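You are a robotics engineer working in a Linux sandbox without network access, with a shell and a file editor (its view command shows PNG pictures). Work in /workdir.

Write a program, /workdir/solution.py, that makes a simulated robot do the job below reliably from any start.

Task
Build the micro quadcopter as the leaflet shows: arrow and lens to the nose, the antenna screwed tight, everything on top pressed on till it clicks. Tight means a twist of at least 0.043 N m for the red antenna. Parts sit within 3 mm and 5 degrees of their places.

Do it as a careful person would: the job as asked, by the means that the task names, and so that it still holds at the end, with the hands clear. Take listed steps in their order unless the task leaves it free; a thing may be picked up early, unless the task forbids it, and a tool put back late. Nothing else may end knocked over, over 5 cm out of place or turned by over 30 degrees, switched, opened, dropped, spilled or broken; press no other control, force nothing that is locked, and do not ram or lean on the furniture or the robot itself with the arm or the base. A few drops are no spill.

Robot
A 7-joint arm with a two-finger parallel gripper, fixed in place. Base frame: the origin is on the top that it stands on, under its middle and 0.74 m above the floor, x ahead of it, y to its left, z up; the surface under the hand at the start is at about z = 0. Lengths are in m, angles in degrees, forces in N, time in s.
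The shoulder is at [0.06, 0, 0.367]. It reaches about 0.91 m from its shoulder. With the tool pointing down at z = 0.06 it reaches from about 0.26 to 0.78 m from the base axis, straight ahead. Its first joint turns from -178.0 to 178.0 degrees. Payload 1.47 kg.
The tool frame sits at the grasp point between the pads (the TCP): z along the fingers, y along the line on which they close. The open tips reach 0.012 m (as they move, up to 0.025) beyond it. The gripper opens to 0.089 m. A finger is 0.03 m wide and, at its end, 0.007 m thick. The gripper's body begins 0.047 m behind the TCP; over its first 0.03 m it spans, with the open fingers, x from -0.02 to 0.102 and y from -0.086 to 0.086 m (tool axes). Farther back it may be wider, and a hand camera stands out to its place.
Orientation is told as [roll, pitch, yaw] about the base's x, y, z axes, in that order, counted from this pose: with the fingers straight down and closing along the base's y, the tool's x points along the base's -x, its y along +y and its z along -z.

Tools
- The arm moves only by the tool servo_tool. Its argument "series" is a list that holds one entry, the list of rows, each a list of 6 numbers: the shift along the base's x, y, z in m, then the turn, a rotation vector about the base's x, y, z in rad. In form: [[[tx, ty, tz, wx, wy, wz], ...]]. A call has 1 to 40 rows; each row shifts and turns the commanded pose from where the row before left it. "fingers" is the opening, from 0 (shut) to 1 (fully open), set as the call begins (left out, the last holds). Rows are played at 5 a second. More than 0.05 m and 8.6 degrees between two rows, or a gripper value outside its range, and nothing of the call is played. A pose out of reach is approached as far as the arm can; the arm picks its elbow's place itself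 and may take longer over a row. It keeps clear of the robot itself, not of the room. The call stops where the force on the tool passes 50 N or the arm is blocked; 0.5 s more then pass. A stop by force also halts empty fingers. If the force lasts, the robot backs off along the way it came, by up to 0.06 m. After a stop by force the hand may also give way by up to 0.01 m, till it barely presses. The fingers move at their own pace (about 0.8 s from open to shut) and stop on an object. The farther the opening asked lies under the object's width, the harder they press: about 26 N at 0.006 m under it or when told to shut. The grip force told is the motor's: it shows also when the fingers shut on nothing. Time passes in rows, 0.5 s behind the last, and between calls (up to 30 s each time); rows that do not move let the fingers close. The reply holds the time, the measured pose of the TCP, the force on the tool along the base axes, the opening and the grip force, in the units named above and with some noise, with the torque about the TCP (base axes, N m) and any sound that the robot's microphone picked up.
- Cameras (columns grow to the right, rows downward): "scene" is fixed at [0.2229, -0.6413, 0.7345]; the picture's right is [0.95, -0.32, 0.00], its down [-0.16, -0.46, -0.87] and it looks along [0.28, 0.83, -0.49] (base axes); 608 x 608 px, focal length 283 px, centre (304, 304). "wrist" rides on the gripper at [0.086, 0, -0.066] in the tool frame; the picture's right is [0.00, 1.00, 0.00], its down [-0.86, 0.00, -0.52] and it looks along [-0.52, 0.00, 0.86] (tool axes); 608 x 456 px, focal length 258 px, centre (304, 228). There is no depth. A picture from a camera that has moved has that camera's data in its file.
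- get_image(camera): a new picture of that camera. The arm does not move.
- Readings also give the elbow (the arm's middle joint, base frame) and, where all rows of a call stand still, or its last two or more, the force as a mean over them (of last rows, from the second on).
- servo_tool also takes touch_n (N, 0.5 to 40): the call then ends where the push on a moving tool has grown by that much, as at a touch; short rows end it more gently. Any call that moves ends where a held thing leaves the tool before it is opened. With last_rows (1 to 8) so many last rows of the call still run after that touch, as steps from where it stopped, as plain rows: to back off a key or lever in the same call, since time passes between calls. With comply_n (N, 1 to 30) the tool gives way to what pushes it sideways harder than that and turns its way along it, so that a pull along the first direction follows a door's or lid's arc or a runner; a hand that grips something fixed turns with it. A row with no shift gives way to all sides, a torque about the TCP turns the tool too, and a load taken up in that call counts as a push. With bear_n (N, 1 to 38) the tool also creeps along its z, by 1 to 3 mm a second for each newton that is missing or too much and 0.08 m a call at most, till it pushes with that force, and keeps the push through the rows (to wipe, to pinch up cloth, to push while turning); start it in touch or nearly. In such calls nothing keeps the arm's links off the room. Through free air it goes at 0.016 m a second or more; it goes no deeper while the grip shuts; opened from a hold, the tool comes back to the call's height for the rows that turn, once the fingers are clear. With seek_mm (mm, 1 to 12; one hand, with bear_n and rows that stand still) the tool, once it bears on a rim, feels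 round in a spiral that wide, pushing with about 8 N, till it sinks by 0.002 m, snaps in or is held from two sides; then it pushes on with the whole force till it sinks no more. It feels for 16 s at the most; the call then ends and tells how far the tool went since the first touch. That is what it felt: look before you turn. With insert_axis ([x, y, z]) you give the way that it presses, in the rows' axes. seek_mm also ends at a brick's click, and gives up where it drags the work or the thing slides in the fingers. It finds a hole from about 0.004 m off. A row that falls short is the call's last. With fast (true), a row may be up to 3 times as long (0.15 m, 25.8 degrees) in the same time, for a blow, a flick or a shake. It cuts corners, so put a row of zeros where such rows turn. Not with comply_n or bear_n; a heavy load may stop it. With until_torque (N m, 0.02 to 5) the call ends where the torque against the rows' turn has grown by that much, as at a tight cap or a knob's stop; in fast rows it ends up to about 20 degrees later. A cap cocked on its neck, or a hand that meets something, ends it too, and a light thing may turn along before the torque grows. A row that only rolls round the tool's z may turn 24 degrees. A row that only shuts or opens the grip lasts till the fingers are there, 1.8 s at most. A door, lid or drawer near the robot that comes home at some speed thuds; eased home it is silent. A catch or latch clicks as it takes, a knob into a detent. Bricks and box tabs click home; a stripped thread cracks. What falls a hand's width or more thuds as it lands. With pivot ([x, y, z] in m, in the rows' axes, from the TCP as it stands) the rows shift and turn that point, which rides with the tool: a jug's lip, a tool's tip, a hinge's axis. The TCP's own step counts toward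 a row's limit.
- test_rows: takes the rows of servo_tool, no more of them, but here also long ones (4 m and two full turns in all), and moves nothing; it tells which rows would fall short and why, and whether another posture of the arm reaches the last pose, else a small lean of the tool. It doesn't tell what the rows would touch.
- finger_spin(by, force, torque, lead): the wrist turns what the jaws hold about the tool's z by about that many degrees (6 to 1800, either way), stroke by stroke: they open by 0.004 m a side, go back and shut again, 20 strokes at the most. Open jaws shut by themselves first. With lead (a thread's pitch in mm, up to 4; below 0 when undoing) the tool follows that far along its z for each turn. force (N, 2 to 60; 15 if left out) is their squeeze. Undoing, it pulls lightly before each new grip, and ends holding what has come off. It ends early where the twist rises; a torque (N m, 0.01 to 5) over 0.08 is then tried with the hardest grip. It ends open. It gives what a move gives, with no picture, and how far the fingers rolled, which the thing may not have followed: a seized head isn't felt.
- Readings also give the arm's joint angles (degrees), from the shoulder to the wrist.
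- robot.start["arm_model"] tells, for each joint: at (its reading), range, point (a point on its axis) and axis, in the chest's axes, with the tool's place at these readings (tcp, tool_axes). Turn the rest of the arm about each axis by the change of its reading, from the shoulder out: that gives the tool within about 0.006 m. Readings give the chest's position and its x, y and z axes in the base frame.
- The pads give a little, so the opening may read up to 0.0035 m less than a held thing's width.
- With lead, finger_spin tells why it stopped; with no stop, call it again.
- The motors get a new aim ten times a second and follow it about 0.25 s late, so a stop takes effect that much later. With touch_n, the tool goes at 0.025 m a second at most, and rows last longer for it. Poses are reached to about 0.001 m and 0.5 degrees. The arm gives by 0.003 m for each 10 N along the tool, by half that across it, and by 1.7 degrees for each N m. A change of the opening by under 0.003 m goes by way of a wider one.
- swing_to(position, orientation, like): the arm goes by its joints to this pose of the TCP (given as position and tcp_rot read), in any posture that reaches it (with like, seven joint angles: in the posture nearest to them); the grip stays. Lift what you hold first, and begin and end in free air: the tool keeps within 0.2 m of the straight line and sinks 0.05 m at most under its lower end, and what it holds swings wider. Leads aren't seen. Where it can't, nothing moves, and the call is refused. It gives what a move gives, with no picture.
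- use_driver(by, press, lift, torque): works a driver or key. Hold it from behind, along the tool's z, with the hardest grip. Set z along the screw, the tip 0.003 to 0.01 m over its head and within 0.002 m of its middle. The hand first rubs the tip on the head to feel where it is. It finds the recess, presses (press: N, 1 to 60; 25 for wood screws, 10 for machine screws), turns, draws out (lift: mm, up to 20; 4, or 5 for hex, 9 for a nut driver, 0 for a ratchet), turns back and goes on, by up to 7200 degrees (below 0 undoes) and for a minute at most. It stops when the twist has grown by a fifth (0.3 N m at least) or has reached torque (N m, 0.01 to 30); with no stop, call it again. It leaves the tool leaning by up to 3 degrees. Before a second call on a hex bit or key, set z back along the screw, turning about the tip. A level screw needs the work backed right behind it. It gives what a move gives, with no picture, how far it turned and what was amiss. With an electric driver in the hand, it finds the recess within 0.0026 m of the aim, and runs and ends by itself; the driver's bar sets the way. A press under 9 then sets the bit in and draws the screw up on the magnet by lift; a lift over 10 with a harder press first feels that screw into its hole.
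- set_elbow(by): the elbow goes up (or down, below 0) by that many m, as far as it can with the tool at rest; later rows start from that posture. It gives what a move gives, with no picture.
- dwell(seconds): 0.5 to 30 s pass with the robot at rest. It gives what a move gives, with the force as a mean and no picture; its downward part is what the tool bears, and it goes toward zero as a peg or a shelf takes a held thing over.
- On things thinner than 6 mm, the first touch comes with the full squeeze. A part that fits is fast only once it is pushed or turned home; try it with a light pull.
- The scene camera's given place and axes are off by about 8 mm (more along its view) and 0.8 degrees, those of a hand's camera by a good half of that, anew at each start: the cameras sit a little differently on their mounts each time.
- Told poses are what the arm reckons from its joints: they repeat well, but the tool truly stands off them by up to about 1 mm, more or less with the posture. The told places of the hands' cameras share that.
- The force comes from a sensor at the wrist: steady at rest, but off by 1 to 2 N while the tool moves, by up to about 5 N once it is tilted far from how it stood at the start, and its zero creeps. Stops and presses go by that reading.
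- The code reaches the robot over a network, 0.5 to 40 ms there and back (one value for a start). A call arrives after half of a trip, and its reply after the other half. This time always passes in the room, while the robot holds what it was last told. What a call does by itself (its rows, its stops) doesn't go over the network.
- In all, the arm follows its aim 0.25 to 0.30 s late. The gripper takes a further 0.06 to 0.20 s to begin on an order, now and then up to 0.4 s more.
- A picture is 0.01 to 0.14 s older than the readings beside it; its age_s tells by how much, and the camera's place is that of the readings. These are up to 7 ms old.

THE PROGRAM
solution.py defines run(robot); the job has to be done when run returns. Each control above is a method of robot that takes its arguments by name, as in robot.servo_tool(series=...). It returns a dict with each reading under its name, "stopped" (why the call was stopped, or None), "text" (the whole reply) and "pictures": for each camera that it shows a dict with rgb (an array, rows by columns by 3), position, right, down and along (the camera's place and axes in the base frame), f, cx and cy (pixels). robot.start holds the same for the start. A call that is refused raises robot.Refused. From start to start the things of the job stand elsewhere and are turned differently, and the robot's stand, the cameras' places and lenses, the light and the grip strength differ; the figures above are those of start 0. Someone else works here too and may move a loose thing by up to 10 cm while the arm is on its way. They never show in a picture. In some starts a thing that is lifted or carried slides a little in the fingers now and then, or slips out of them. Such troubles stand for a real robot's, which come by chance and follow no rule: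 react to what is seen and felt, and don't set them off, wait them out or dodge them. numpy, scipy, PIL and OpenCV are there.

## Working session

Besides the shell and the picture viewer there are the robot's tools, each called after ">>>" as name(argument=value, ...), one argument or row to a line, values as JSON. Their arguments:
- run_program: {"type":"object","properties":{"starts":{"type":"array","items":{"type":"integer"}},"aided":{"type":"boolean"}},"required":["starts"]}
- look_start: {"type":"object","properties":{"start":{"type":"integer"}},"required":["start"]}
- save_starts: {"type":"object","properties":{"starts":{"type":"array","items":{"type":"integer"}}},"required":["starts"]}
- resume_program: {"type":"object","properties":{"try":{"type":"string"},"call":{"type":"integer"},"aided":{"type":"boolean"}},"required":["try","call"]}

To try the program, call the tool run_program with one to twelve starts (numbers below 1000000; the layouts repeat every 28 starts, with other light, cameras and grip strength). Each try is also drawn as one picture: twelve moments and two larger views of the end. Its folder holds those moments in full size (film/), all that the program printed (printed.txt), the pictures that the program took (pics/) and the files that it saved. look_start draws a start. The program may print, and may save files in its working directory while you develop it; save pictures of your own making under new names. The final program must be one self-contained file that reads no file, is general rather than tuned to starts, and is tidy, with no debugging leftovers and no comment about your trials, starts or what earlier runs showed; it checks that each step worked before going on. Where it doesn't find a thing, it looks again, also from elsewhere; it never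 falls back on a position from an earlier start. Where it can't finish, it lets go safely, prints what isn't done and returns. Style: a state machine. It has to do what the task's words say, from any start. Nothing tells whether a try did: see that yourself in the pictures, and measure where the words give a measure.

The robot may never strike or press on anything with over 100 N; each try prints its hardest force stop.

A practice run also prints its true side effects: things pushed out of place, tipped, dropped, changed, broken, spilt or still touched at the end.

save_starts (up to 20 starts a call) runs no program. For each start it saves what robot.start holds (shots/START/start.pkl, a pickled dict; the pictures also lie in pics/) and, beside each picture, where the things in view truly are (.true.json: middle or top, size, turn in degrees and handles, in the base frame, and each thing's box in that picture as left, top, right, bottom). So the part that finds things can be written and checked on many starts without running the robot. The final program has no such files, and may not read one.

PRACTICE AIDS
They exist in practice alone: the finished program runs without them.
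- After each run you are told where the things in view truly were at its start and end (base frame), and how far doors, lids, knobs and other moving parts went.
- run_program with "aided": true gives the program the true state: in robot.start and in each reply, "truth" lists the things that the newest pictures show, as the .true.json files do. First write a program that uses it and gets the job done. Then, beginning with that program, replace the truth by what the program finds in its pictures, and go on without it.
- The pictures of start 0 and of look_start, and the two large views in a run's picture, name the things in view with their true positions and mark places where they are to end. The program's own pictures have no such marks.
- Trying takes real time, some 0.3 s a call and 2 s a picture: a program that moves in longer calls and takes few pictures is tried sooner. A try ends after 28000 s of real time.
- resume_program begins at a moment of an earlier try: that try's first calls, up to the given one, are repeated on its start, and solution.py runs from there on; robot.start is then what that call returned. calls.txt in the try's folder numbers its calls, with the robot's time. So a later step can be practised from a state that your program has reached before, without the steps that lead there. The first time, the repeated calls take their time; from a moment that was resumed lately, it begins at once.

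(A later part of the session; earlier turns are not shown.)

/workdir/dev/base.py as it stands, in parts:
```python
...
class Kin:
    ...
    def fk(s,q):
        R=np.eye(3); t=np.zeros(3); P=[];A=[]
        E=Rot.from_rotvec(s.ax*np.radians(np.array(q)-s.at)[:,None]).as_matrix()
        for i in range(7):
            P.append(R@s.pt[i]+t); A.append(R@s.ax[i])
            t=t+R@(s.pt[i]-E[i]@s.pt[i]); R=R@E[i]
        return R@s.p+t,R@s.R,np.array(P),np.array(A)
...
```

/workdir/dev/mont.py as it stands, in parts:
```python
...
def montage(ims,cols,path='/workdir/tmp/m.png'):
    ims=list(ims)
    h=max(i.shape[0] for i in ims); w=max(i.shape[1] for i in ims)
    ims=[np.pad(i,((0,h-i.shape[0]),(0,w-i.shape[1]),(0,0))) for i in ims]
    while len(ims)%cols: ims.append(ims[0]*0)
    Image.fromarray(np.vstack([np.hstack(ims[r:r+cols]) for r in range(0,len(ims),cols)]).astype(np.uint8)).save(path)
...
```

View /workdir/tmp/m.png

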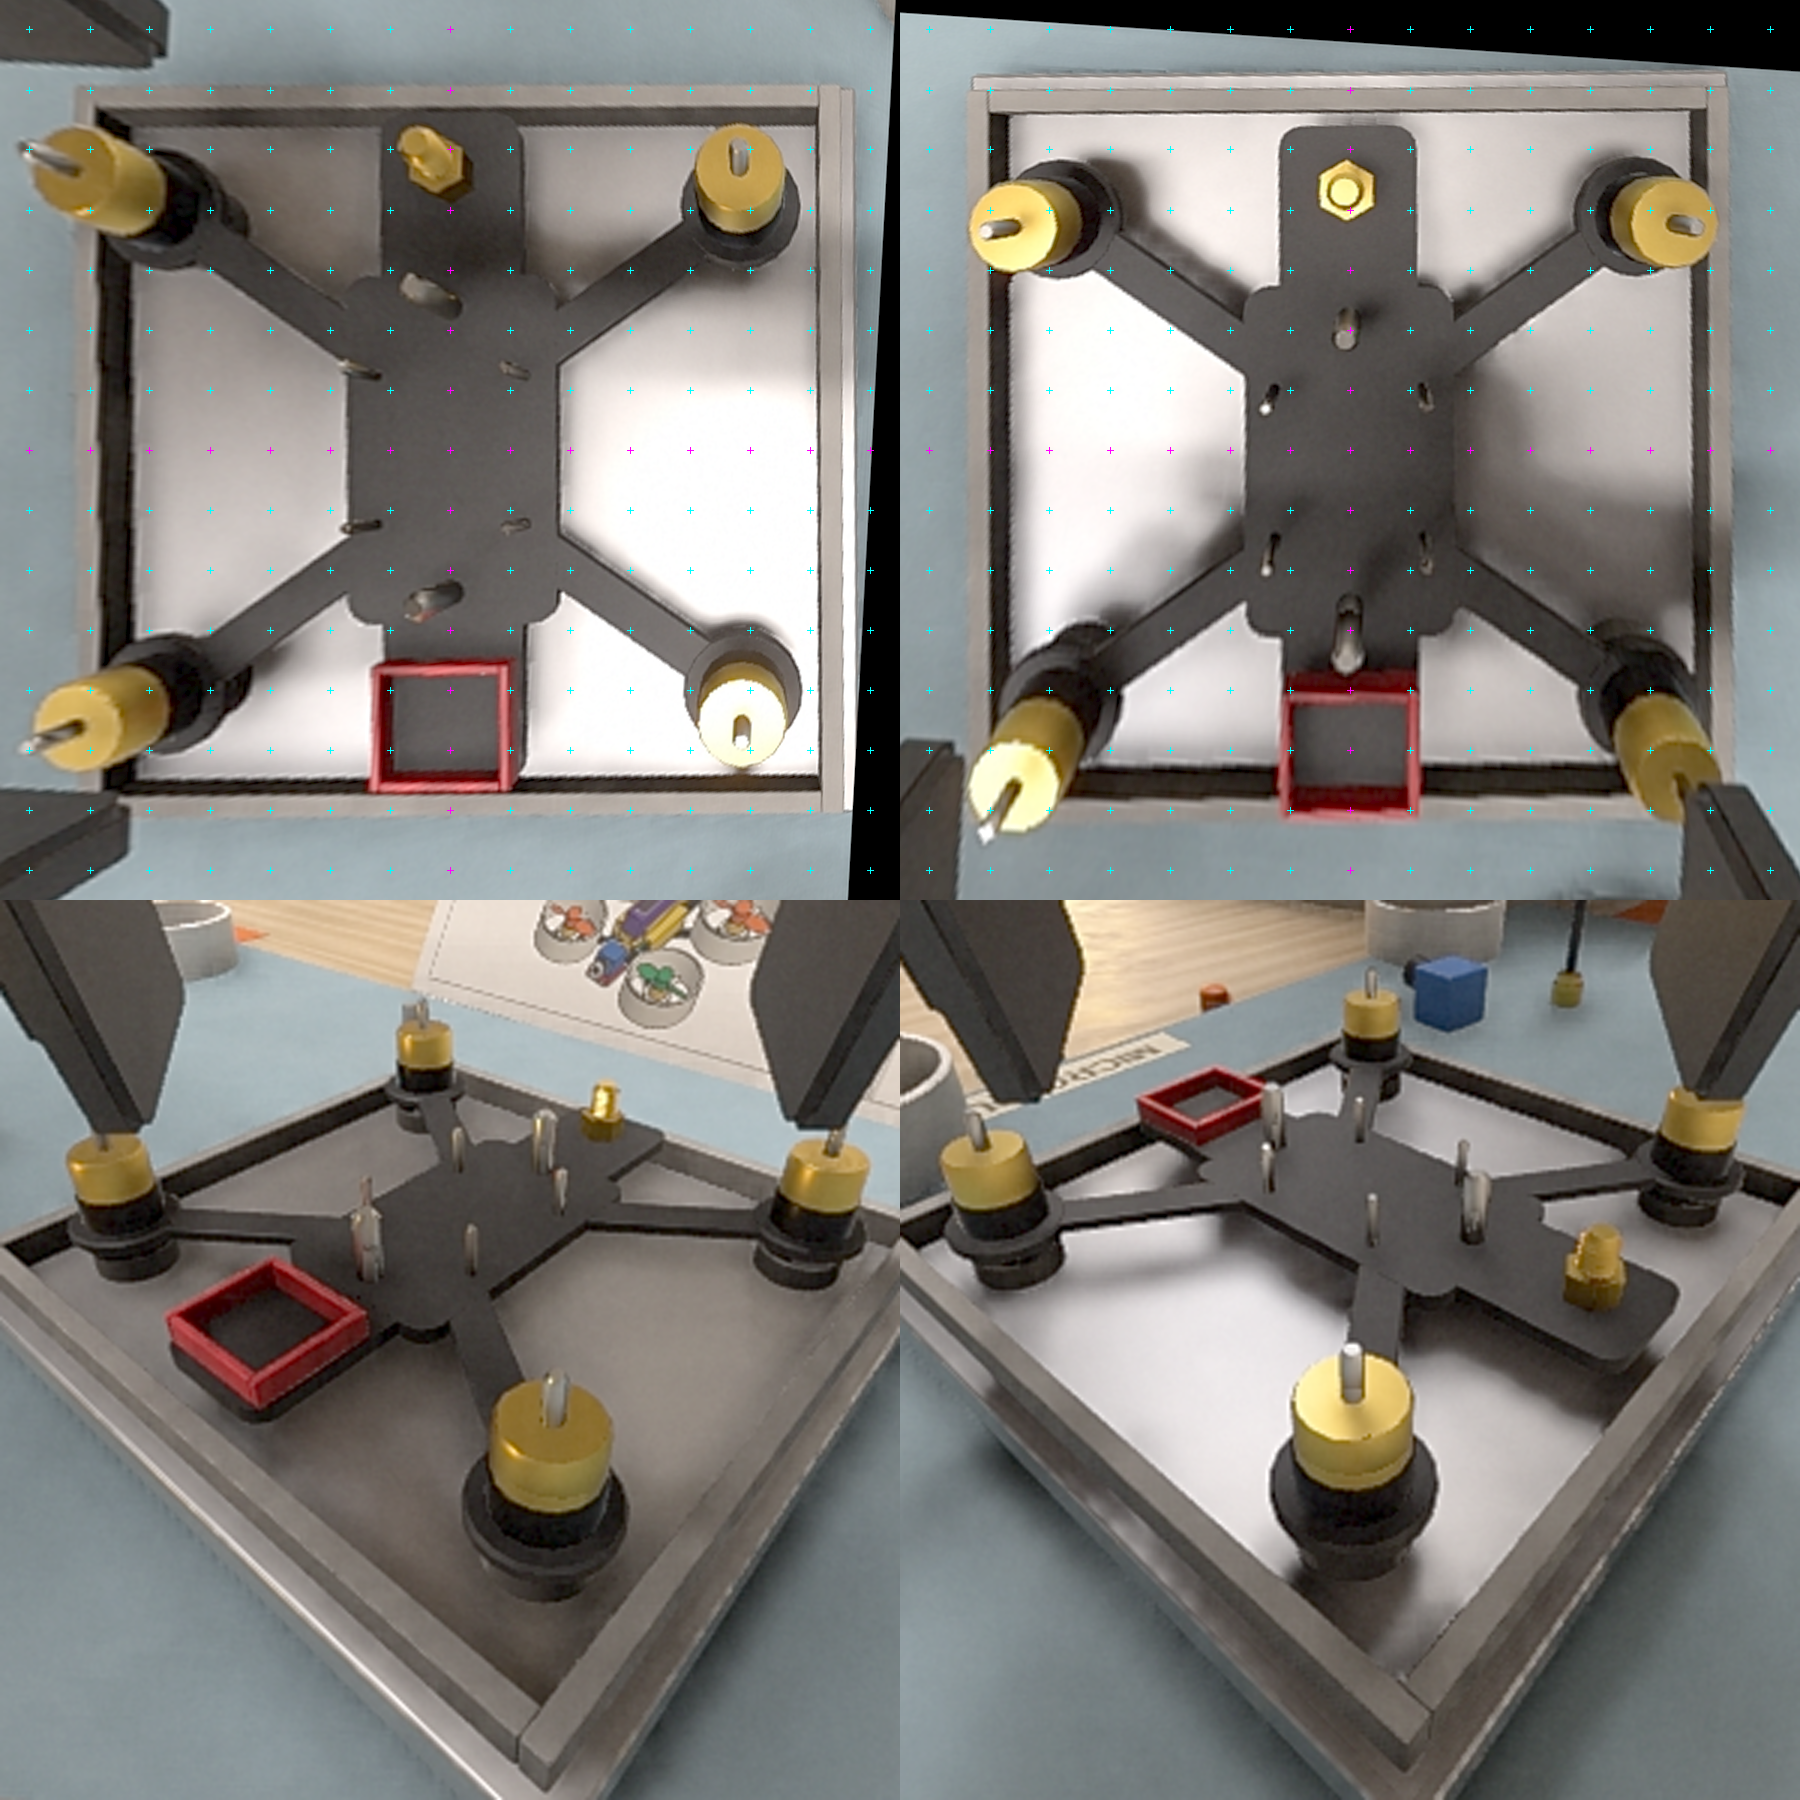

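```bash
cd /workdir && cat > dev/geo.py <<'E'
import numpy as np, cv2
from scipy.spatial import ConvexHull
from scipy.spatial.transform import Rotation as Rot
def pose(R=np.eye(3),t=(0,0,0)):
    T=np.eye(4); T[:3,:3]=R; T[:3,3]=t; return T
def inv(T): return pose(T[:3,:3].T,-T[:3,:3].T@T[:3,3])
def app(T,P): return np.asarray(P)@T[:3,:3].T+T[:3,3]
def turn(ax,a): return pose(Rot.from_euler(ax,a,degrees=True).as_matrix())
def unit(v): v=np.asarray(v,float); return v/np.maximum(np.linalg.norm(v,axis=-1,keepdims=True),1e-12)
def tw(x): return pose(Rot.from_rotvec(x[3:]).as_matrix(),x[:3])
def prism(xy,z0,z1): return np.array([(x,y,z) for z in (z0,z1) for x,y in xy],float)
def box(x0,x1,y0,y1,z0,z1): return prism([(x0,y0),(x1,y0),(x1,y1),(x0,y1)],z0,z1)
def rrect(x0,x1,y0,y1,r):
    return [(cx+r*np.cos(a),cy+r*np.sin(a)) for cx,cy,a0 in ((x1-r,y1-r,0),(x0+r,y1-r,90),(x0+r,y0+r,180),(x1-r,y0+r,270)) for a in np.radians(a0+np.array([0,30,60,90]))]
def rbox(hx,hy,z0,z1,b):
    return np.vstack([box(-hx+b*i,hx-b*i,-hy+b*j,hy-b*j,z0+b*k,z1-b*k) for i,j,k in ((0,1,1),(1,0,1),(1,1,0))])
def lathe(prof,x=0,y=0,n=20):
    a=np.arange(n)*2*np.pi/n; k=2/(1+np.cos(np.pi/n))
    return np.vstack([np.c_[x+k*r*np.cos(a),y+k*r*np.sin(a),a*0+z] for r,z in prof])
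def cyl(r,z0,z1,x=0,y=0,n=20): return lathe([(r,z0),(r,z1)],x,y,n)
def tube(r0,r1,z0,z1,n):
    k=2/(1+np.cos(np.pi/n))
    return [prism([(k*r*np.cos(a),k*r*np.sin(a)) for r in (r0,r1) for a in (i*2*np.pi/n,(i+1)*2*np.pi/n)],z0,z1) for i in range(n)]
class Model:
    def __init__(s,solids,gap=1.0):
        s.labels=np.array([l for l,_ in solids]+['none']); s.V=np.vstack([v for _,v in solids])/1000
        PL=[];st=[];E=[];off=0
        for k,(l,v) in enumerate(solids):
            h=ConvexHull(v); eq=h.equations
            _,ix=np.unique(eq.round(5),axis=0,return_index=True); st.append(sum(map(len,PL))); PL.append(eq[ix]*[1,1,1,.001])
            for i,(tri,nb) in enumerate(zip(h.simplices,h.neighbors)):
                for c,j in enumerate(nb):
                    if j>i and eq[i,:3]@eq[j,:3]<0.9999:
                        a,b=np.delete(tri,c); L=np.linalg.norm(v[a]-v[b])
                        if L<0.5: continue
                        n=max(1,round(L/gap))
                        for u in (np.arange(n)+.5)/n: E.append((a+off,b+off,u,k,*eq[i,:3],*eq[j,:3]))
            off+=len(v)
        E=np.array(E); s.planes=np.vstack(PL); s.st=np.array(st)
        s.a=E[:,0].astype(int); s.b=E[:,1].astype(int); s.u=E[:,2:3]; s.own=E[:,3].astype(int); s.n1=E[:,4:7]; s.n2=E[:,7:]
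        s.P=s.V[s.a]*(1-s.u)+s.V[s.b]*s.u; s.T=unit(s.V[s.b]-s.V[s.a])
    def cast(s,eye,D):
        den=D@s.planes[:,:3].T; num=-(s.planes[:,:3]@eye+s.planes[:,3])
        t=num/np.where(abs(den)<1e-12,1e-12,den)
        tin=np.maximum.reduceat(np.where(den<0,t,-1),s.st,axis=1); tout=np.minimum.reduceat(np.where(den<0,1e9,t),s.st,axis=1)
        tin=np.where((tin<tout)&(tin>0),tin,np.inf); k=tin.argmin(1); d=tin.min(1)
        return np.where(np.isfinite(d),k,-1),d
    def edges(s,eye,f,crease=False):
        d=s.P-eye; a=(s.n1*d).sum(1)<0; b=(s.n2*d).sum(1)<0
        i=np.nonzero(a!=b)[0]
        n=unit(np.cross(s.T[i],d[i])); n*=np.sign((n*(s.n1[i]+s.n2[i])).sum(1))[:,None]
        L=np.linalg.norm(d[i],axis=1)[:,None]; e=n*L/f
        k1,d1=s.cast(eye,d[i]-.3*e); k2,_=s.cast(eye,d[i]+.7*e); k3,_=s.cast(eye,d[i]+2*e); k4,_=s.cast(eye,d[i]-1.5*e)
        lab=s.labels[s.own[i]]
        ok=(k1==s.own[i])&(s.labels[k2]!=lab)&(s.labels[k3]==s.labels[k2])&(s.labels[k4]==lab)&(abs((s.T[i]*d[i]/L).sum(1))<0.95)
        out=s.labels[k2][ok]; i=i[ok]; n=n[ok]
        if crease:
            j=np.nonzero(a&b&((s.n1*s.n2).sum(1)<0.3))[0]
            m=unit(np.cross(s.T[j],d[j])); e=m*np.linalg.norm(d[j],axis=1)[:,None]/f
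            k1,_=s.cast(eye,d[j]-1.5*e); k2,_=s.cast(eye,d[j]+1.5*e)
            ok=(k1==s.own[j])&(k2==s.own[j]); i=np.r_[i,j[ok]]; n=np.r_[n,m[ok]]; out=np.r_[out,s.labels[k2][ok]]
        return i,n,out
R0=np.diag([-1.,1,-1])
class View:
    def __init__(s,pic,reading=None):
        s.rgb=np.ascontiguousarray(pic['rgb']); s.img=s.rgb.astype(np.float32); s.f=pic['f']; s.c=np.array([pic['cx'],pic['cy']])
        s.told=pose(Rot.from_matrix(np.array([pic['right'],pic['down'],pic['along']]).T).as_matrix(),pic['position']); s.T=s.told.copy()
        if reading is not None:
            s.tool=pose(Rot.from_euler('xyz',reading['tcp_rot'],degrees=True).as_matrix()@R0,reading['position']); s.w=reading['grip_width']
    def proj(s,X,T=None):
        T=s.T if T is None else T
        C=(X-T[:3,3])@T[:3,:3]; return s.c+s.f*C[...,:2]/C[...,2:]
    def sample(s,uv,img=None):
        uv=(uv-.5).astype(np.float32)
        return cv2.remap(s.img if img is None else img,uv[...,0],uv[...,1],cv2.INTER_CUBIC,borderMode=cv2.BORDER_REPLICATE)
def match(v,M,T,reach,crease=False,block=None):
    eye=app(inv(T),v.T[:3,3]); i,n,out=M.edges(eye,v.f,crease)
    X=app(T,M.P[i]); uv=v.proj(X); tg=unit(v.proj(app(T,M.P[i]+1e-4*M.T[i]))-uv); m=tg[:,::-1]*[1,-1]
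    m*=np.sign((m*(v.proj(app(T,M.P[i]+1e-4*n))-uv)).sum(1))[:,None]
    ok=((uv>reach+2)&(uv<2*v.c-reach-2)).all(1)&((X-v.T[:3,3])@v.T[:3,2]>0.02)
    for B,TB in (block or []):
        e=app(inv(TB),v.T[:3,3]); ok&=B.cast(e,app(inv(TB),X)-e)[1]>1
    i,uv,m,tg=i[ok],uv[ok],m[ok],tg[ok]
    if not len(i): return i,uv,m,np.zeros(0)
    ts=np.arange(-reach-1,reach+1.01,.25)
    pr=sum(v.sample(uv[:,None]+ts[None,:,None]*m[:,None]+o*tg[:,None]) for o in (-1,0,1))/3
    g=np.linalg.norm(pr[:,6:]-pr[:,:-6],axis=2); tt=ts[3:-3]
    k=(g*np.exp(-.5*(tt/reach)**2)).argmax(1); r=np.arange(len(i))
    for _ in range(3):
        k=np.clip(k,1,len(tt)-2); k=k+np.stack([g[r,k-1],g[r,k],g[r,k+1]]).argmax(0)-1
    ok=(k>0)&(k<len(tt)-1); k=np.clip(k,1,len(tt)-2)
    a,b,c=g[r,k-1],g[r,k],g[r,k+1]; t=tt[k]+.25*np.clip((a-c)/(2*(a-2*b+c)-1e-6),-1,1)
    ok&=b>10
    return i[ok],(uv+t[:,None]*m)[ok],m[ok],np.minimum(b[ok]/40,1)
def overlay(v,M,T,out=600,size=None,gamma=.7,crease=True):
    eye=app(inv(T),v.T[:3,3]); i,n,_=M.edges(eye,v.f*3,crease); uv=v.proj(app(T,M.P[i]))
    c=(uv.min(0)+uv.max(0))/2; w=size or (uv.max(0)-uv.min(0)).max()*1.25; s=out/w
    A=np.array([[s,0,out/2-s*(c[0]-.5)],[0,s,out/2-s*(c[1]-.5)]])
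    im=cv2.warpAffine(v.rgb,A,(out,out),flags=cv2.INTER_CUBIC); im=(255*(im/255.)**gamma).astype(np.uint8)
    for p in (uv-c)*s+out/2: cv2.circle(im,(int(round(p[0])),int(round(p[1]))),1,(255,0,255),-1)
    return im[::-1,::-1]
E
cat > dev/shapes.py <<'E'
from geo import *
def sym(v): return [v,v*[-1,1,1]]
def frame(mx=48,my=40,rp=9.5,rm=6.9,zp=10,tp=2.5,zg=18,zm=26,bx=17.5,by=29,tx=11.5,ty=55,ny=55,cx=11.3,cy=-43.5,cw=1.6,cz=15,aw=3.5,ax=8.5,ay=11.5,sy=45,sr=2.7,sz=20,hr=4.3,hz=14.5,rs=1.5,zs=32,py=25,pr=2.2,pz=23,qx=12.75,qr=1.1,qz=20):
    S=[('black',prism(rrect(-bx,bx,-by,by,5),zp-tp,zp)),('black',prism(rrect(-tx,tx,-ny,ty,4),zp-tp,zp))]
    for i in (-1,1):
        for j in (-1,1):
            x,y=i*mx,j*my; a=np.array([i*ax,j*ay]); b=np.array([x,y]); n=unit(b-a)[::-1]*[1,-1]*aw
            S+=[('black',prism([a+n,a-n,b-n,b+n],zp-tp,zp)),('black',cyl(rp,zp-tp,zp,x,y)),('black',cyl(rm,0,zg,x,y)),('gold',cyl(rm,zg,zm,x,y)),('steel',cyl(rs,zm,zs,x,y,8)),('steel',cyl(qr,zp,qz,i*qx,j*qx,8))]
        S+=[('red',box(i*cx,i*(cx-cw),cy-cx,cy+cx,zp,cz)),('red',box(-cx,cx,cy+i*cx,cy+i*(cx-cw),zp,cz)),('steel',cyl(pr,zp,pz,0,i*py,8))]
    S+=[('gold',cyl(sr,hz,sz,0,sy,12)),('gold',app(pose(turn('z',30)[:3,:3],(0,sy,0)),cyl(hr,zp,hz,0,0,6)))]
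    return S
def fc(h=16,z0=3,z1=4.6,g=12.75,gr=3.2,gz=7.4,c=7.5,cz=13.2,tb=5.5,ty=5.5,ta=6.5,k0=10,k1=14.5,ky=4,kz=7.6):
    S=[('green',prism(rrect(-h,h,-h,h,3),z0,z1)),('black',box(-c,c,-c,c,z1,cz)),('white',prism([(-tb,ty),(tb,ty),(0,-ta)],cz,cz+.2))]
    S+=[('blue',cyl(gr,0,gz,i*g,j*g,12)) for i in (-1,1) for j in (-1,1)]
    return S+[('white',v) for v in sym(box(k0,k1,-ky,ky,z1,kz))]
def cam(h=9.5,z=19,b=.8,r=6,l=17.5):
    return [('blue',rbox(h,h,0,z,b)),('black',cyl(r,-h,-l)[:,[0,2,1]]+[0,0,z/2])]
def cover(hx=19.5,hy=20,z0=18,z1=19.5,tx=10,ty=31.5,s0=18,sy=19,sz=2,r=4.2,py=25,r0=8.8,r1=10.3,ry=19,rz=26,e0=29.5,e1=31,ex=5.5,ez=24):
    S=[box(-hx,hx,-hy,hy,z0,z1),box(-tx,tx,-ty,ty,z0,z1)]+sym(box(s0,hx,-sy,sy,sz,z0))+sym(box(r0,r1,-ry,ry,z1,rz))
    for j in (-1,1): S+=[cyl(r,0,z0,0,j*py,12),box(-ex,ex,j*e0,j*e1,z1,ez)]
    return [('yellow',v) for v in S]
def battery(hx=8.5,hy=29,z=19,b=1.2,lx=6.2,l0=-25,l1=14):
    return [('purple',rbox(hx,hy,0,z,b)),('black',box(-lx,lx,l0,l1,z,z+.1))]
def antenna(r=9,z0=41,z1=59,b=1.2,sr=1.5,nr=4.6,nz=7,cr=3.3,cz=10):
    return [('red',lathe([(r-b,z0),(r,z0+b),(r,z1-b),(r-b,z1)])),('black',cyl(sr,cz,z0,n=8)),('gold',cyl(nr,0,nz,n=12)),('gold',cyl(cr,nz,cz,n=12))]
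def prop(r=6,z=13,z1=11,r1=4,bc=14.5,bl=10,bw=4.7,bz=3.5,pitch=18):
    a=np.arange(16)*np.pi/8; b=app(pose(turn('x',pitch)[:3,:3],(bc,0,bz)),prism(np.c_[bl*np.cos(a),bw*np.sin(a)],-.3,.3))
    return [('prop',lathe([(r,0),(r,z1),(r1,z)])),('prop',b),('prop',b*[-1,-1,1])]
def duct(r1=28.8,r0=26.6,z=22,h0=7.2,h1=9.7,hz=3.5,sw=1.2,sz=2):
    S=tube(r0,r1,0,z,32)+tube(h0,h1,0,hz,16)+[app(turn('z',a),box(-sw,sw,h1-.5,r0+.5,0,sz)) for a in (0,120,240)]
    return [('grey',v) for v in S]
E
cat > dev/fitmodel.py <<'E'
import inspect,pickle,sys
from shapes import *
from mont import montage
from scipy.optimize import least_squares
np.set_printoptions(precision=2,suppress=True,linewidth=150)
def tipz(w): return 12+np.sqrt(55**2-(w/2-9)**2)-42.039
def handm(w):
    w*=1000; t=tipz(w)
    S=[np.vstack([box(-17,17,w/2-1.5,w/2+9,t-1,t+2),box(-17,17,w/2-1.5,w/2+15,t-45,t-44)])*[1,s,1] for s in (-1,1)]
    return Model([('black',v) for v in S])
def fit(fn,views,T,mount,free=None,fitmount=False,reaches=(6,4,3,2,2,1.5),crease=False,par=None,flat=True,sig=(.0004,.002),fixed=(),blocks=()):
    P={k:p.default for k,p in inspect.signature(fn).parameters.items()}; P.update(par or {})
    free=[k for k in P if k not in fixed] if free is None else free; P0=dict(P)
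    dv=np.zeros((len(views),6)); xp=np.zeros(6); xm=mount.copy(); T0=T
    for it,reach in enumerate(reaches):
        M=Model(fn(**P)); T=T0@tw(xp)
        for v,d in zip(views,dv): v.T=v.told@tw(xm)@tw(d)
        ms=[match(v,M,T,reach,crease,[(handm(v.w),v.tool)]+list(blocks)) for v in views]
        fr=free if it>=2 else []
        dV=[]
        for k in fr:
            V=np.vstack([v for _,v in fn(**{**P,k:P[k]+.01})])/1000; dV.append((V-M.V)/.01)
        dV=np.array(dV).reshape(len(fr),len(M.V),3)
        def res(x):
            V=M.V+np.tensordot(x[12+dv.size:],dV,1); r=[]
            for v,(i,uv,m,w),d in zip(views,ms,x[12:12+dv.size].reshape(-1,6)):
                X=app(T0@tw(x[:6]),V[M.a[i]]*(1-M.u[i])+V[M.b[i]]*M.u[i])
                e=((v.proj(X,v.told@tw(x[6:12])@tw(d))-uv)*m).sum(1); c=reach/4
                r.append(w*c*np.sign(e)*np.sqrt(np.log1p((e/c)**2))/.5); r.append(d/np.repeat(sig,3))
            r.append((x[6:12]-mount)/(np.repeat([.005,.01],3) if fitmount else 1e-6))
            r.append(x[:6]/([.01,.01,.0002,.0005,.0005,.2] if flat else [.01]*3+[.3]*3))
            r.append((x[12+dv.size:]+[P[k]-P0[k] for k in fr])/1.0)
            return np.concatenate(r)
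        x=np.r_[xp,xm,dv.ravel(),np.zeros(len(fr))]
        x=least_squares(res,x,x_scale=np.r_[np.ones(12+dv.size)*1e-3,np.ones(len(fr))],max_nfev=8).x
        xp,xm,dv=x[:6],x[6:12],x[12:12+dv.size].reshape(-1,6)
        for k,d in zip(fr,x[12+dv.size:]): P[k]+=d
    for v,d in zip(views,dv): v.T=v.told@tw(xm)@tw(d)
    M=Model(fn(**P)); T=T0@tw(xp)
    e=np.concatenate([((v.proj(app(T,M.P[i]))-uv)*m).sum(1) for v in views for i,uv,m,w in [match(v,M,T,2,crease)]])
    print(fn.__name__,'n',len(e),'mad px',np.median(abs(e)).round(3),'pose',xp[:3]*1000,np.degrees(xp[3:]),'mount',xm[:3]*1000,np.degrees(xm[3:]))
    print('  views',np.c_[dv[:,:3]*1000,np.degrees(dv[:,3:])].std(0)); print('  ',', '.join(f'{k}={P[k]:.2f}' for k in P))
    return M,T,xm,P
E
cat > tmp/f1.py <<'E'
import sys; sys.path.insert(0,'/workdir/dev')
from fitmodel import *
L=pickle.load(open('/workdir/runs/005_start0/log.pkl','rb'))
V=[View(l[2]['pictures']['wrist'],l[1]) for l in L if l[0]=='carbon frame']
for v in V: m=inv(v.tool)@v.told; print(m[:3,3]*1000,Rot.from_matrix(m[:3,:3]).as_euler('xyz',degrees=True))
M,T,xm,P=fit(frame,V,pose(t=(.375,.28,.026)),np.zeros(6),fitmount=True,reaches=(8,6,4,3,3,2,2,1.5,1.5))
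pickle.dump(xm,open('/workdir/tmp/mount0.pkl','wb'))
montage([overlay(v,M,T,900) for v in (V[1],V[2],V[3],V[4])],2)
E
time python3 tmp/f1.py
```

```text
[ 87.43  -0.63 -65.96] [-31.19  -0.06  89.92]
[ 87.74  -0.12 -66.76] [-31.16  -0.02  89.93]
[ 87.23   0.69 -66.2 ] [-31.17  -0.04  89.95]
[ 86.62   1.04 -66.38] [-31.16   0.04  89.94]
[ 85.45   1.   -66.35] [-31.09  -0.03  89.91]
[ 85.23   0.02 -65.39] [-31.11  -0.04  90.01]
[ 85.59  -0.54 -65.83] [-31.15   0.04  89.97]
frame n 7544 mad px 0.25 pose [ 0.83 -0.97 -0.14] [ 0.01  0.01 -0.01] mount [ 1.15  1.19 -3.19] [ 0.39 -0.08  0.29]
  views [0.1  0.27 0.39 0.07 0.03 0.01]
   mx=49.23, my=41.35, rp=10.15, rm=6.85, zp=10.99, tp=2.29, zg=17.55, zm=24.55, bx=17.87, by=29.96, tx=11.86, ty=57.15, ny=57.23, cx=10.50, cy=-45.06, cw=0.92, cz=15.47, aw=3.71, ax=8.05, ay=12.13, sy=46.30, sr=2.96, sz=21.82, hr=4.44, hz=16.39, rs=1.27, zs=31.59, py=24.18, pr=1.98, pz=23.56, qx=12.54, qr=0.79, qz=20.30
real	0m18.553s
user	0m33.600s
sys	0m0.882s
```

View /workdir/tmp/m.png

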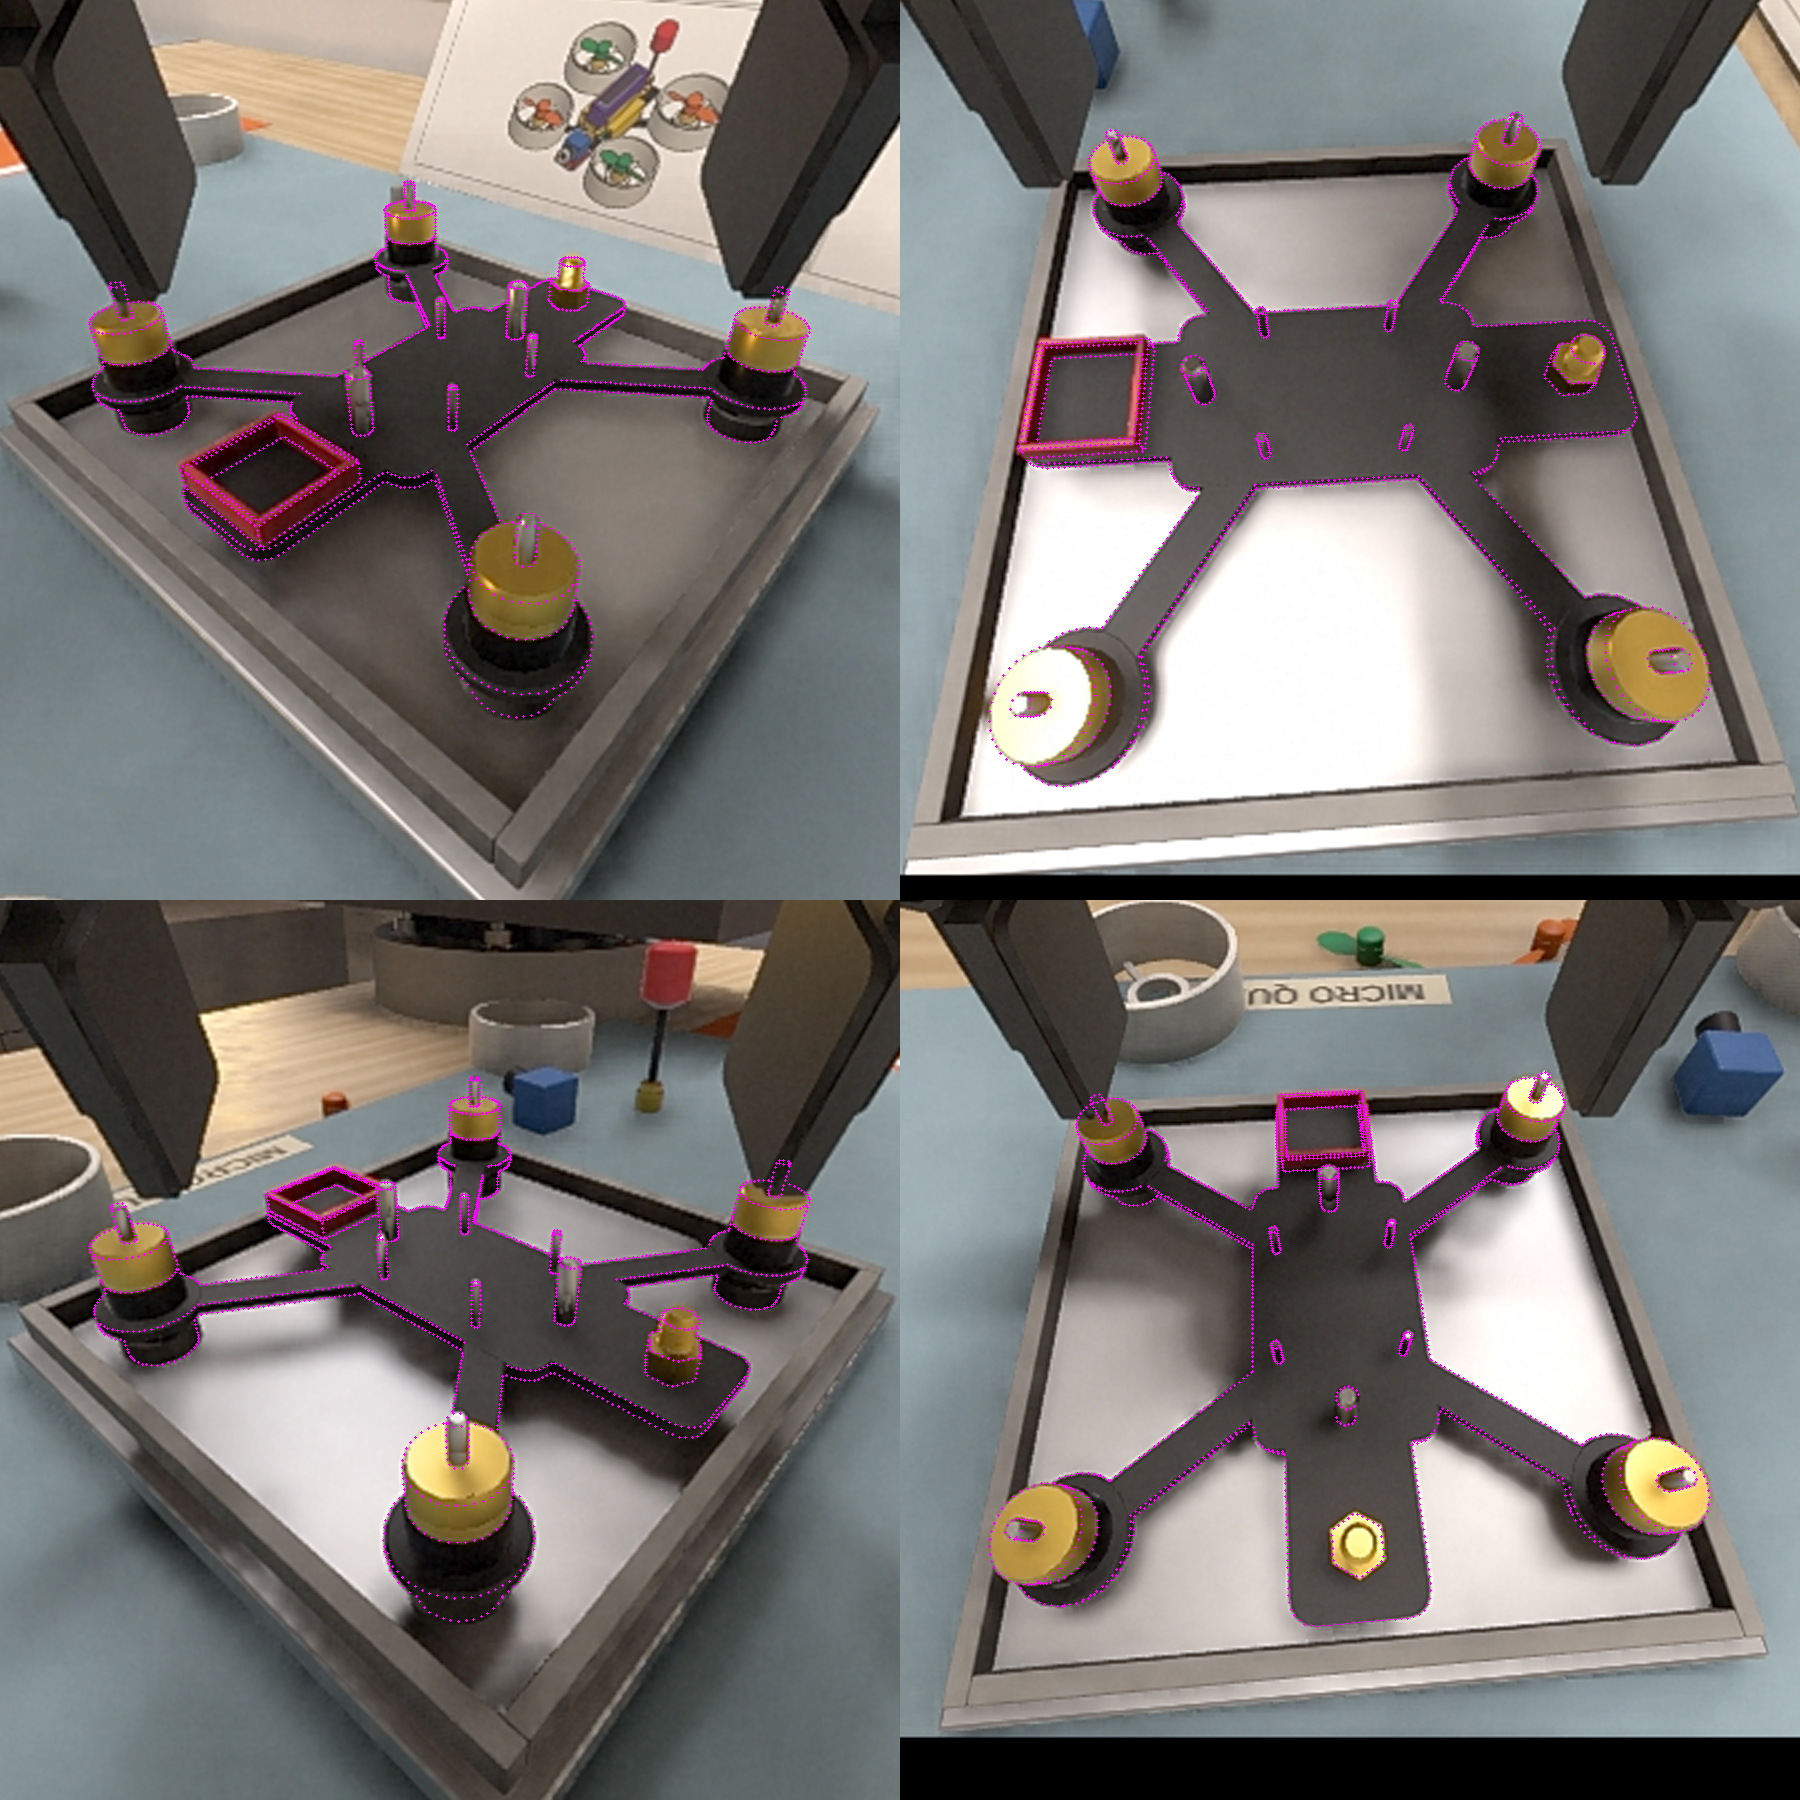

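```bash
cd /workdir && cat > tmp/f2.py <<'E'
import sys; sys.path.insert(0,'/workdir/dev')
from fitmodel import *
import base
st=pickle.load(open('/workdir/shots/0/start.pkl','rb')); K=base.Kin(st)
for run in ('005','006'):
  L=pickle.load(open(f'/workdir/runs/{run}_start0/log.pkl','rb'))
  for l in L[:(8 if run=='005' else 99)]:
    if len(l)<3: continue
    v=View(l[2]['pictures']['wrist'],l[1])
    d=v.told[:3,3]-app(v.tool,[.0863,0,-.0661])
    print(l[0][:12],v.tool[:3,3].round(3),np.array(l[1]['tcp_rot']),'cam-tool',d*1000,'fk-tool',(K.fk(l[1]['joint angles'])[0]-v.tool[:3,3])*1000)
L=pickle.load(open('/workdir/runs/005_start0/log.pkl','rb'))
V=[View(l[2]['pictures']['wrist'],l[1]) for l in L if l[0]=='carbon frame']
for v in V: v.told[:3,3]=app(v.tool,[.0863,0,-.0661])
M,T,xm,P=fit(frame,V,pose(t=(.375,.28,.026)),np.zeros(6),fitmount=True,reaches=(8,6,4,3,3,2,2,1.5,1.5))
E
time python3 tmp/f2.py
```

```text
carbon frame [0.37 0.36 0.09] [ 0.2 -0.1 91.4] cam-tool [ 0.66 -1.12 -0.15] fk-tool [0.1  0.19 0.15]
carbon frame [0.39 0.27 0.08] [  0.  -21.8 131.5] cam-tool [ 1.14 -1.1   0.08] fk-tool [0.44 0.14 0.69]
carbon frame [0.34 0.28 0.08] [  0.1  -0.2 176.9] cam-tool [ 0.89 -0.74  0.1 ] fk-tool [ 0.22 -0.08  0.45]
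carbon frame [0.39 0.29 0.08] [  -0.1  -22.  -138.3] cam-tool [ 0.99 -0.51  0.14] fk-tool [0.28 0.59 0.66]
carbon frame [0.37 0.24 0.08] [ -0.2  -0.1 -93.8] cam-tool [ 0.94 -0.91  0.25] fk-tool [-0.3  -0.07 -0.13]
carbon frame [0.36 0.29 0.08] [ -0.1 -22.  -47.9] cam-tool [ 0.86 -0.92 -0.26] fk-tool [ 0.61 -0.9   0.1 ]
carbon frame [0.33 0.28 0.08] [ -0.2 -21.6  -8.2] cam-tool [ 0.67 -0.64  0.01] fk-tool [-0.35 -0.15 -0.24]
fingers [0.38 0.29 0.25] [ -0.3  -0.1 -89.8] cam-tool [ 0.76 -0.82 -0.15] fk-tool [ 0.49 -0.64  0.38]
fingers [0.38 0.29 0.25] [ -0.3  -0.1 -89.8] cam-tool [ 0.76 -0.82 -0.15] fk-tool [ 0.49 -0.64  0.48]
fingers [0.38 0.29 0.25] [ -0.3  -0.2 -89.8] cam-tool [ 0.76 -0.93  0.  ] fk-tool [ 0.33 -0.76 -0.26]
fingers [0.38 0.29 0.25] [ -0.3  -0.2 -89.8] cam-tool [ 0.76 -0.93  0.  ] fk-tool [ 0.33 -0.76 -0.16]
fingers [0.38 0.29 0.25] [ -0.3  -0.2 -89.8] cam-tool [ 0.76 -0.83 -0.1 ] fk-tool [ 0.82 -0.56 -0.03]
fingers [0.38 0.29 0.25] [ -0.3  -0.2 -89.8] cam-tool [ 0.76 -0.93  0.  ] fk-tool [ 0.82 -0.56  0.07]
fingers [0.38 0.29 0.25] [ -0.3  -0.2 -89.8] cam-tool [ 0.76 -0.93  0.  ] fk-tool [ 0.82 -0.56  0.17]
green flight [0.56 0.42 0.06] [-0.2  0.1 84.5] cam-tool [ 0.89 -0.83  0.05] fk-tool [0.63 0.03 0.66]
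green flight [0.54 0.35 0.04] [  0.1 -22.2 124.2] cam-tool [ 1.05 -1.02 -0.29] fk-tool [ 0.24 -0.48 -0.26]
green flight [0.51 0.34 0.06] [  0.    0.1 169.4] cam-tool [ 0.79 -1.15 -0.05] fk-tool [-0.15  0.02  0.16]
green flight [0.55 0.34 0.06] [   0.2  -22.3 -145.6] cam-tool [ 0.85 -0.77 -0.21] fk-tool [-0.17  0.01  0.03]
green flight [0.55 0.29 0.04] [   0.1    0.  -100.8] cam-tool [ 0.74 -0.89 -0.2 ] fk-tool [ 0.08 -0.02 -0.22]
green flight [0.57 0.31 0.04] [ -0.3 -22.1 -55.4] cam-tool [ 0.94 -0.78  0.33] fk-tool [ 0.07 -0.7  -0.07]
yellow cover [0.64 0.3  0.04] [-0.2  0.1 71.5] cam-tool [ 0.47 -1.04 -0.35] fk-tool [ 0.36 -0.61 -0.08]
yellow cover [0.6  0.25 0.04] [ -0.1 -22.2 111. ] cam-tool [ 1.12 -0.95 -0.09] fk-tool [ 0.56 -0.8  -0.11]
yellow cover [0.57 0.24 0.04] [  0.2   0.3 156.4] cam-tool [ 0.84 -0.9  -0.15] fk-tool [ 0.24 -0.6   0.2 ]
yellow cover [0.58 0.2  0.04] [   0.2  -22.2 -159. ] cam-tool [ 0.97 -0.9   0.01] fk-tool [-0.14 -0.27  0.22]
yellow cover [0.59 0.17 0.04] [   0.3    0.  -113.7] cam-tool [ 0.93 -0.76  0.2 ] fk-tool [ 0.26 -0.    0.47]
yellow cover [0.63 0.18 0.04] [  0.1 -21.9 -68.8] cam-tool [ 0.88 -0.9  -0.04] fk-tool [ 0.54 -0.96  0.23]
yellow cover [0.63 0.21 0.04] [ -0.1 -22.1 -28.7] cam-tool [ 0.69 -0.74 -0.08] fk-tool [-0.09 -0.4  -0.22]
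slim purple  [0.65 0.19 0.06] [ 0.   0.  61.7] cam-tool [ 1.01 -1.21 -0.  ] fk-tool [ 0.69 -0.61  0.14]
slim purple  [0.61 0.12 0.04] [  0.1 -22.1 101.8] cam-tool [ 0.75 -0.61  0.02] fk-tool [0.07 0.03 0.03]
slim purple  [0.59 0.13 0.07] [  0.2   0.  146.7] cam-tool [ 0.54 -1.11  0.  ] fk-tool [-0.62  0.08 -0.07]
slim purple  [0.59 0.08 0.04] [  -0.1    0.1 -123.5] cam-tool [ 0.64 -1.   -0.15] fk-tool [-0.23 -0.74 -0.25]
slim purple  [0.61 0.12 0.04] [  0.1 -22.  -78.2] cam-tool [ 0.64 -0.64 -0.06] fk-tool [-0.11 -0.05 -0.1 ]
green propel [0.62 0.41 0.04] [  0.  -22.  124.2] cam-tool [ 1.21 -0.74  0.04] fk-tool [0.03 0.26 0.55]
green propel [0.63 0.35 0.05] [   0.1    0.2 -101. ] cam-tool [ 0.59 -1.11 -0.6 ] fk-tool [-0.45 -0.29 -0.08]
orange prope [0.29 0.19 0.08] [ 0.1  0.1 76.6] cam-tool [ 0.86 -1.04 -0.05] fk-tool [-0.06  0.17  0.09]
orange prope [0.25 0.12 0.07] [  0.1  -0.1 161.6] cam-tool [ 0.97 -0.63 -0.15] fk-tool [-0.15 -0.66 -0.21]
orange prope [0.28 0.11 0.04] [   0.   -22.4 -153.2] cam-tool [ 1.1  -0.83  0.07] fk-tool [ 0.1  -0.05 -0.06]
white duct [0.45 0.24 0.08] [ 0.1  0.1 73. ] cam-tool [ 0.89 -1.05  0.15] fk-tool [-0.31 -0.26 -0.22]
white duct [0.41 0.18 0.04] [  0.1 -21.8 112.8] cam-tool [ 0.93 -1.25 -0.32] fk-tool [0.68 0.09 0.4 ]
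white duct [0.4  0.17 0.08] [  0.1  -0.1 158.1] cam-tool [ 0.48 -0.98 -0.15] fk-tool [-0.3  -0.52 -0.28]
white duct [0.4  0.15 0.04] [  -0.1  -22.2 -157.3] cam-tool [ 0.7  -1.07  0.01] fk-tool [ 0.54 -0.66  0.11]
white duct [0.41 0.11 0.04] [   0.    -0.2 -112.1] cam-tool [ 0.65 -0.87  0.1 ] fk-tool [-0.49 -0.69 -0.07]
white duct [0.43 0.15 0.06] [  0.  -22.2 -67.4] cam-tool [ 0.5  -0.52 -0.09] fk-tool [-0.44 -0.3  -0.21]
blue camera [0.24 0.29 0.04] [ 0.1 -0.1 96.8] cam-tool [ 1.15 -1.41 -0.15] fk-tool [ 0.4  -0.2   0.35]
red antenna [0.19 0.31 0.06] [  0.1   0.1 107.1] cam-tool [ 1.15 -1.06 -0.05] fk-tool [ 0.03 -0.22 -0.04]
red antenna [0.19 0.2  0.11] [   0.1  -22.2 -122.7] cam-tool [ 0.94 -0.52  0.21] fk-tool [-0.04 -0.23 -0.04]
frame n 7551 mad px 0.25 pose [-0.06 -0.1  -0.12] [ 0.01  0.01 -0.05] mount [ 1.21  1.11 -3.26] [ 0.39 -0.1   0.32]
  views [0.18 0.25 0.35 0.08 0.03 0.02]
   mx=49.20, my=41.33, rp=10.14, rm=6.85, zp=10.98, tp=2.29, zg=17.54, zm=24.53, bx=17.86, by=29.95, tx=11.86, ty=57.12, ny=57.19, cx=10.51, cy=-45.04, cw=0.94, cz=15.45, aw=3.71, ax=8.05, ay=12.13, sy=46.27, sr=2.95, sz=21.83, hr=4.44, hz=16.38, rs=1.26, zs=31.59, py=24.17, pr=1.98, pz=23.54, qx=12.53, qr=0.79, qz=20.29
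real	0m17.833s
user	0m32.445s
sys	0m1.002s
```

```bash
cd /workdir && python3 - <<'E'
import re
s=open('dev/geo.py').read()
s=s.replace("s.w=reading['grip_width']","s.w=reading['grip_width']\n            s.tool[:3,:3]=s.told[:3,:3]@CAMR.T; s.told[:3,3]=app(s.tool,[.0863,0,-.0661]); s.T=s.told.copy()")
s=s.replace("R0=np.diag([-1.,1,-1])","R0=np.diag([-1.,1,-1])\nCAMR=Rot.from_euler('xyz',[-31.145,-0.01,89.95],degrees=True).as_matrix()")
open('dev/geo.py','w').write(s)
E
cat > tmp/f3.py <<'E'
import sys; sys.path.insert(0,'/workdir/dev')
from fitmodel import *
L=pickle.load(open('/workdir/runs/005_start0/log.pkl','rb'))
V=[View(l[2]['pictures']['wrist'],l[1]) for l in L if l[0]=='carbon frame']
par=dict(mx=50, my=42, rp=10.4, rm=7, zp=11, tp=2.5, zg=17.54, zm=24.53, bx=18, by=30.4, tx=12, ty=58, ny=58, cx=11.5, cy=-46, cw=1.8, cz=15.5, aw=3.75, ax=8.05, ay=12.13, sy=47, sr=3, sz=21.83, hr=4.44, hz=16.38, rs=1.26, zs=32, py=24.5, pr=2, pz=23.54, qx=12.75, qr=0.9, qz=20.29)
for f in (257.6,255,260):
    for v in V: v.f=f
    M,T,xm,P=fit(frame,V,pose(t=(.375,.28,.026)),np.zeros(6),fitmount=True,reaches=(8,6,4,3,2,1.5,1.5),par=par,fixed=('mx','my'),sig=(.001,.003))
    for v in V: d=inv(v.told@tw(xm))@v.T; print('     ',d[:3,3]*1000,Rot.from_matrix(d[:3,:3]).as_rotvec(degrees=True),'world',v.T[:3,:3]@d[:3,3]*1000)
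E
time python3 tmp/f3.py
```

```text
frame n 7625 mad px 0.251 pose [ 0.1  -0.26 -0.01] [ 0.    0.01 -0.01] mount [ 1.21  1.36 -5.64] [ 0.38 -0.08  0.29]
  views [0.12 0.17 0.22 0.07 0.03 0.02]
   mx=50.00, my=42.00, rp=10.31, rm=6.96, zp=11.16, tp=2.32, zg=17.84, zm=24.93, bx=18.15, by=30.41, tx=12.05, ty=58.05, ny=58.14, cx=10.65, cy=-45.79, cw=0.88, cz=15.73, aw=3.77, ax=8.00, ay=12.20, sy=47.04, sr=2.94, sz=22.34, hr=4.49, hz=16.72, rs=1.29, zs=32.06, py=24.56, pr=2.01, pz=23.94, qx=12.74, qr=0.80, qz=20.63
      [ 0.15  0.3  -0.28] [ 0.15 -0.03 -0.01] world [-0.15  0.11  0.39]
      [ 0.08  0.17 -0.17] [ 0.04 -0.05 -0.03] world [-0.04 -0.07  0.24]
      [-0.09 -0.08 -0.06] [-0.04 -0.01  0.01] world [0.11 0.08 0.01]
      [-0.13 -0.14 -0.05] [-0.05 -0.    0.02] world [ 0.02  0.18 -0.08]
      [ 0.15  0.07 -0.15] [0.04 0.   0.02] world [0.15 0.   0.17]
      [-0.15 -0.12  0.47] [-0.04  0.04 -0.  ] world [ 0.09 -0.32 -0.37]
      [-0.05 -0.22  0.02] [-0.06  0.05  0.02] world [-0.12 -0.03 -0.19]
frame n 7623 mad px 0.259 pose [ 0.05 -0.29 -0.01] [0.01 0.   0.01] mount [ 1.16  1.5  -4.49] [ 0.44 -0.06  0.28]
  views [0.14 0.16 0.28 0.07 0.03 0.02]
   mx=50.00, my=42.00, rp=10.30, rm=6.93, zp=11.18, tp=2.36, zg=17.88, zm=25.03, bx=18.17, by=30.47, tx=12.07, ty=58.05, ny=58.12, cx=10.52, cy=-45.88, cw=0.67, cz=15.87, aw=3.76, ax=7.99, ay=12.22, sy=47.08, sr=2.87, sz=22.52, hr=4.49, hz=16.71, rs=1.27, zs=32.18, py=24.60, pr=2.01, pz=23.96, qx=12.75, qr=0.81, qz=20.63
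      [ 0.19  0.32 -0.29] [ 0.15 -0.02  0.  ] world [-0.2   0.12  0.41]
      [ 0.1   0.1  -0.06] [ 0.02 -0.04 -0.03] world [-0.08 -0.05  0.11]
      [-0.05 -0.04 -0.21] [-0.04 -0.01  0.  ] world [0.15 0.05 0.16]
      [-0.11 -0.17  0.05] [-0.06 -0.02  0.02] world [-0.03  0.13 -0.16]
      [ 0.11  0.02 -0.33] [0.   0.   0.01] world [0.12 0.14 0.29]
      [-0.25 -0.16  0.53] [-0.05  0.05 -0.  ] world [ 0.03 -0.4  -0.45]
      [-0.03 -0.08  0.14] [0.   0.02 0.02] world [ 0.05 -0.04 -0.15]
frame n 7627 mad px 0.256 pose [ 0.14 -0.23 -0.01] [ 0.    0.01 -0.01] mount [ 1.24  1.2  -6.69] [ 0.31 -0.09  0.29]
  views [0.13 0.18 0.22 0.06 0.04 0.02]
   mx=50.00, my=42.00, rp=10.32, rm=6.99, zp=11.15, tp=2.31, zg=17.78, zm=24.82, bx=18.12, by=30.37, tx=12.03, ty=58.05, ny=58.15, cx=10.68, cy=-45.69, cw=0.99, cz=15.66, aw=3.76, ax=8.00, ay=12.20, sy=47.01, sr=2.98, sz=22.15, hr=4.49, hz=16.74, rs=1.26, zs=31.99, py=24.55, pr=1.99, pz=23.94, qx=12.73, qr=0.80, qz=20.61
      [ 0.11  0.15 -0.23] [ 0.07 -0.04 -0.01] world [-0.11  0.    0.27]
      [ 0.05  0.26 -0.27] [ 0.06 -0.06 -0.02] world [-0.   -0.08  0.37]
      [-0.15 -0.08  0.1 ] [-0.02 -0.    0.02] world [ 0.02  0.15 -0.12]
      [-0.17 -0.09 -0.16] [-0.02  0.02  0.02] world [0.03 0.24 0.02]
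      [ 0.22  0.1  -0.02] [ 0.07 -0.01  0.01] world [ 0.21 -0.09  0.07]
      [-0.04 -0.06  0.44] [-0.03  0.01 -0.01] world [ 0.18 -0.26 -0.31]
      [-0.07 -0.32 -0.11] [-0.1   0.07  0.02] world [-0.29 -0.03 -0.18]
real	0m39.778s
user	1m14.448s
sys	0m1.897s
```

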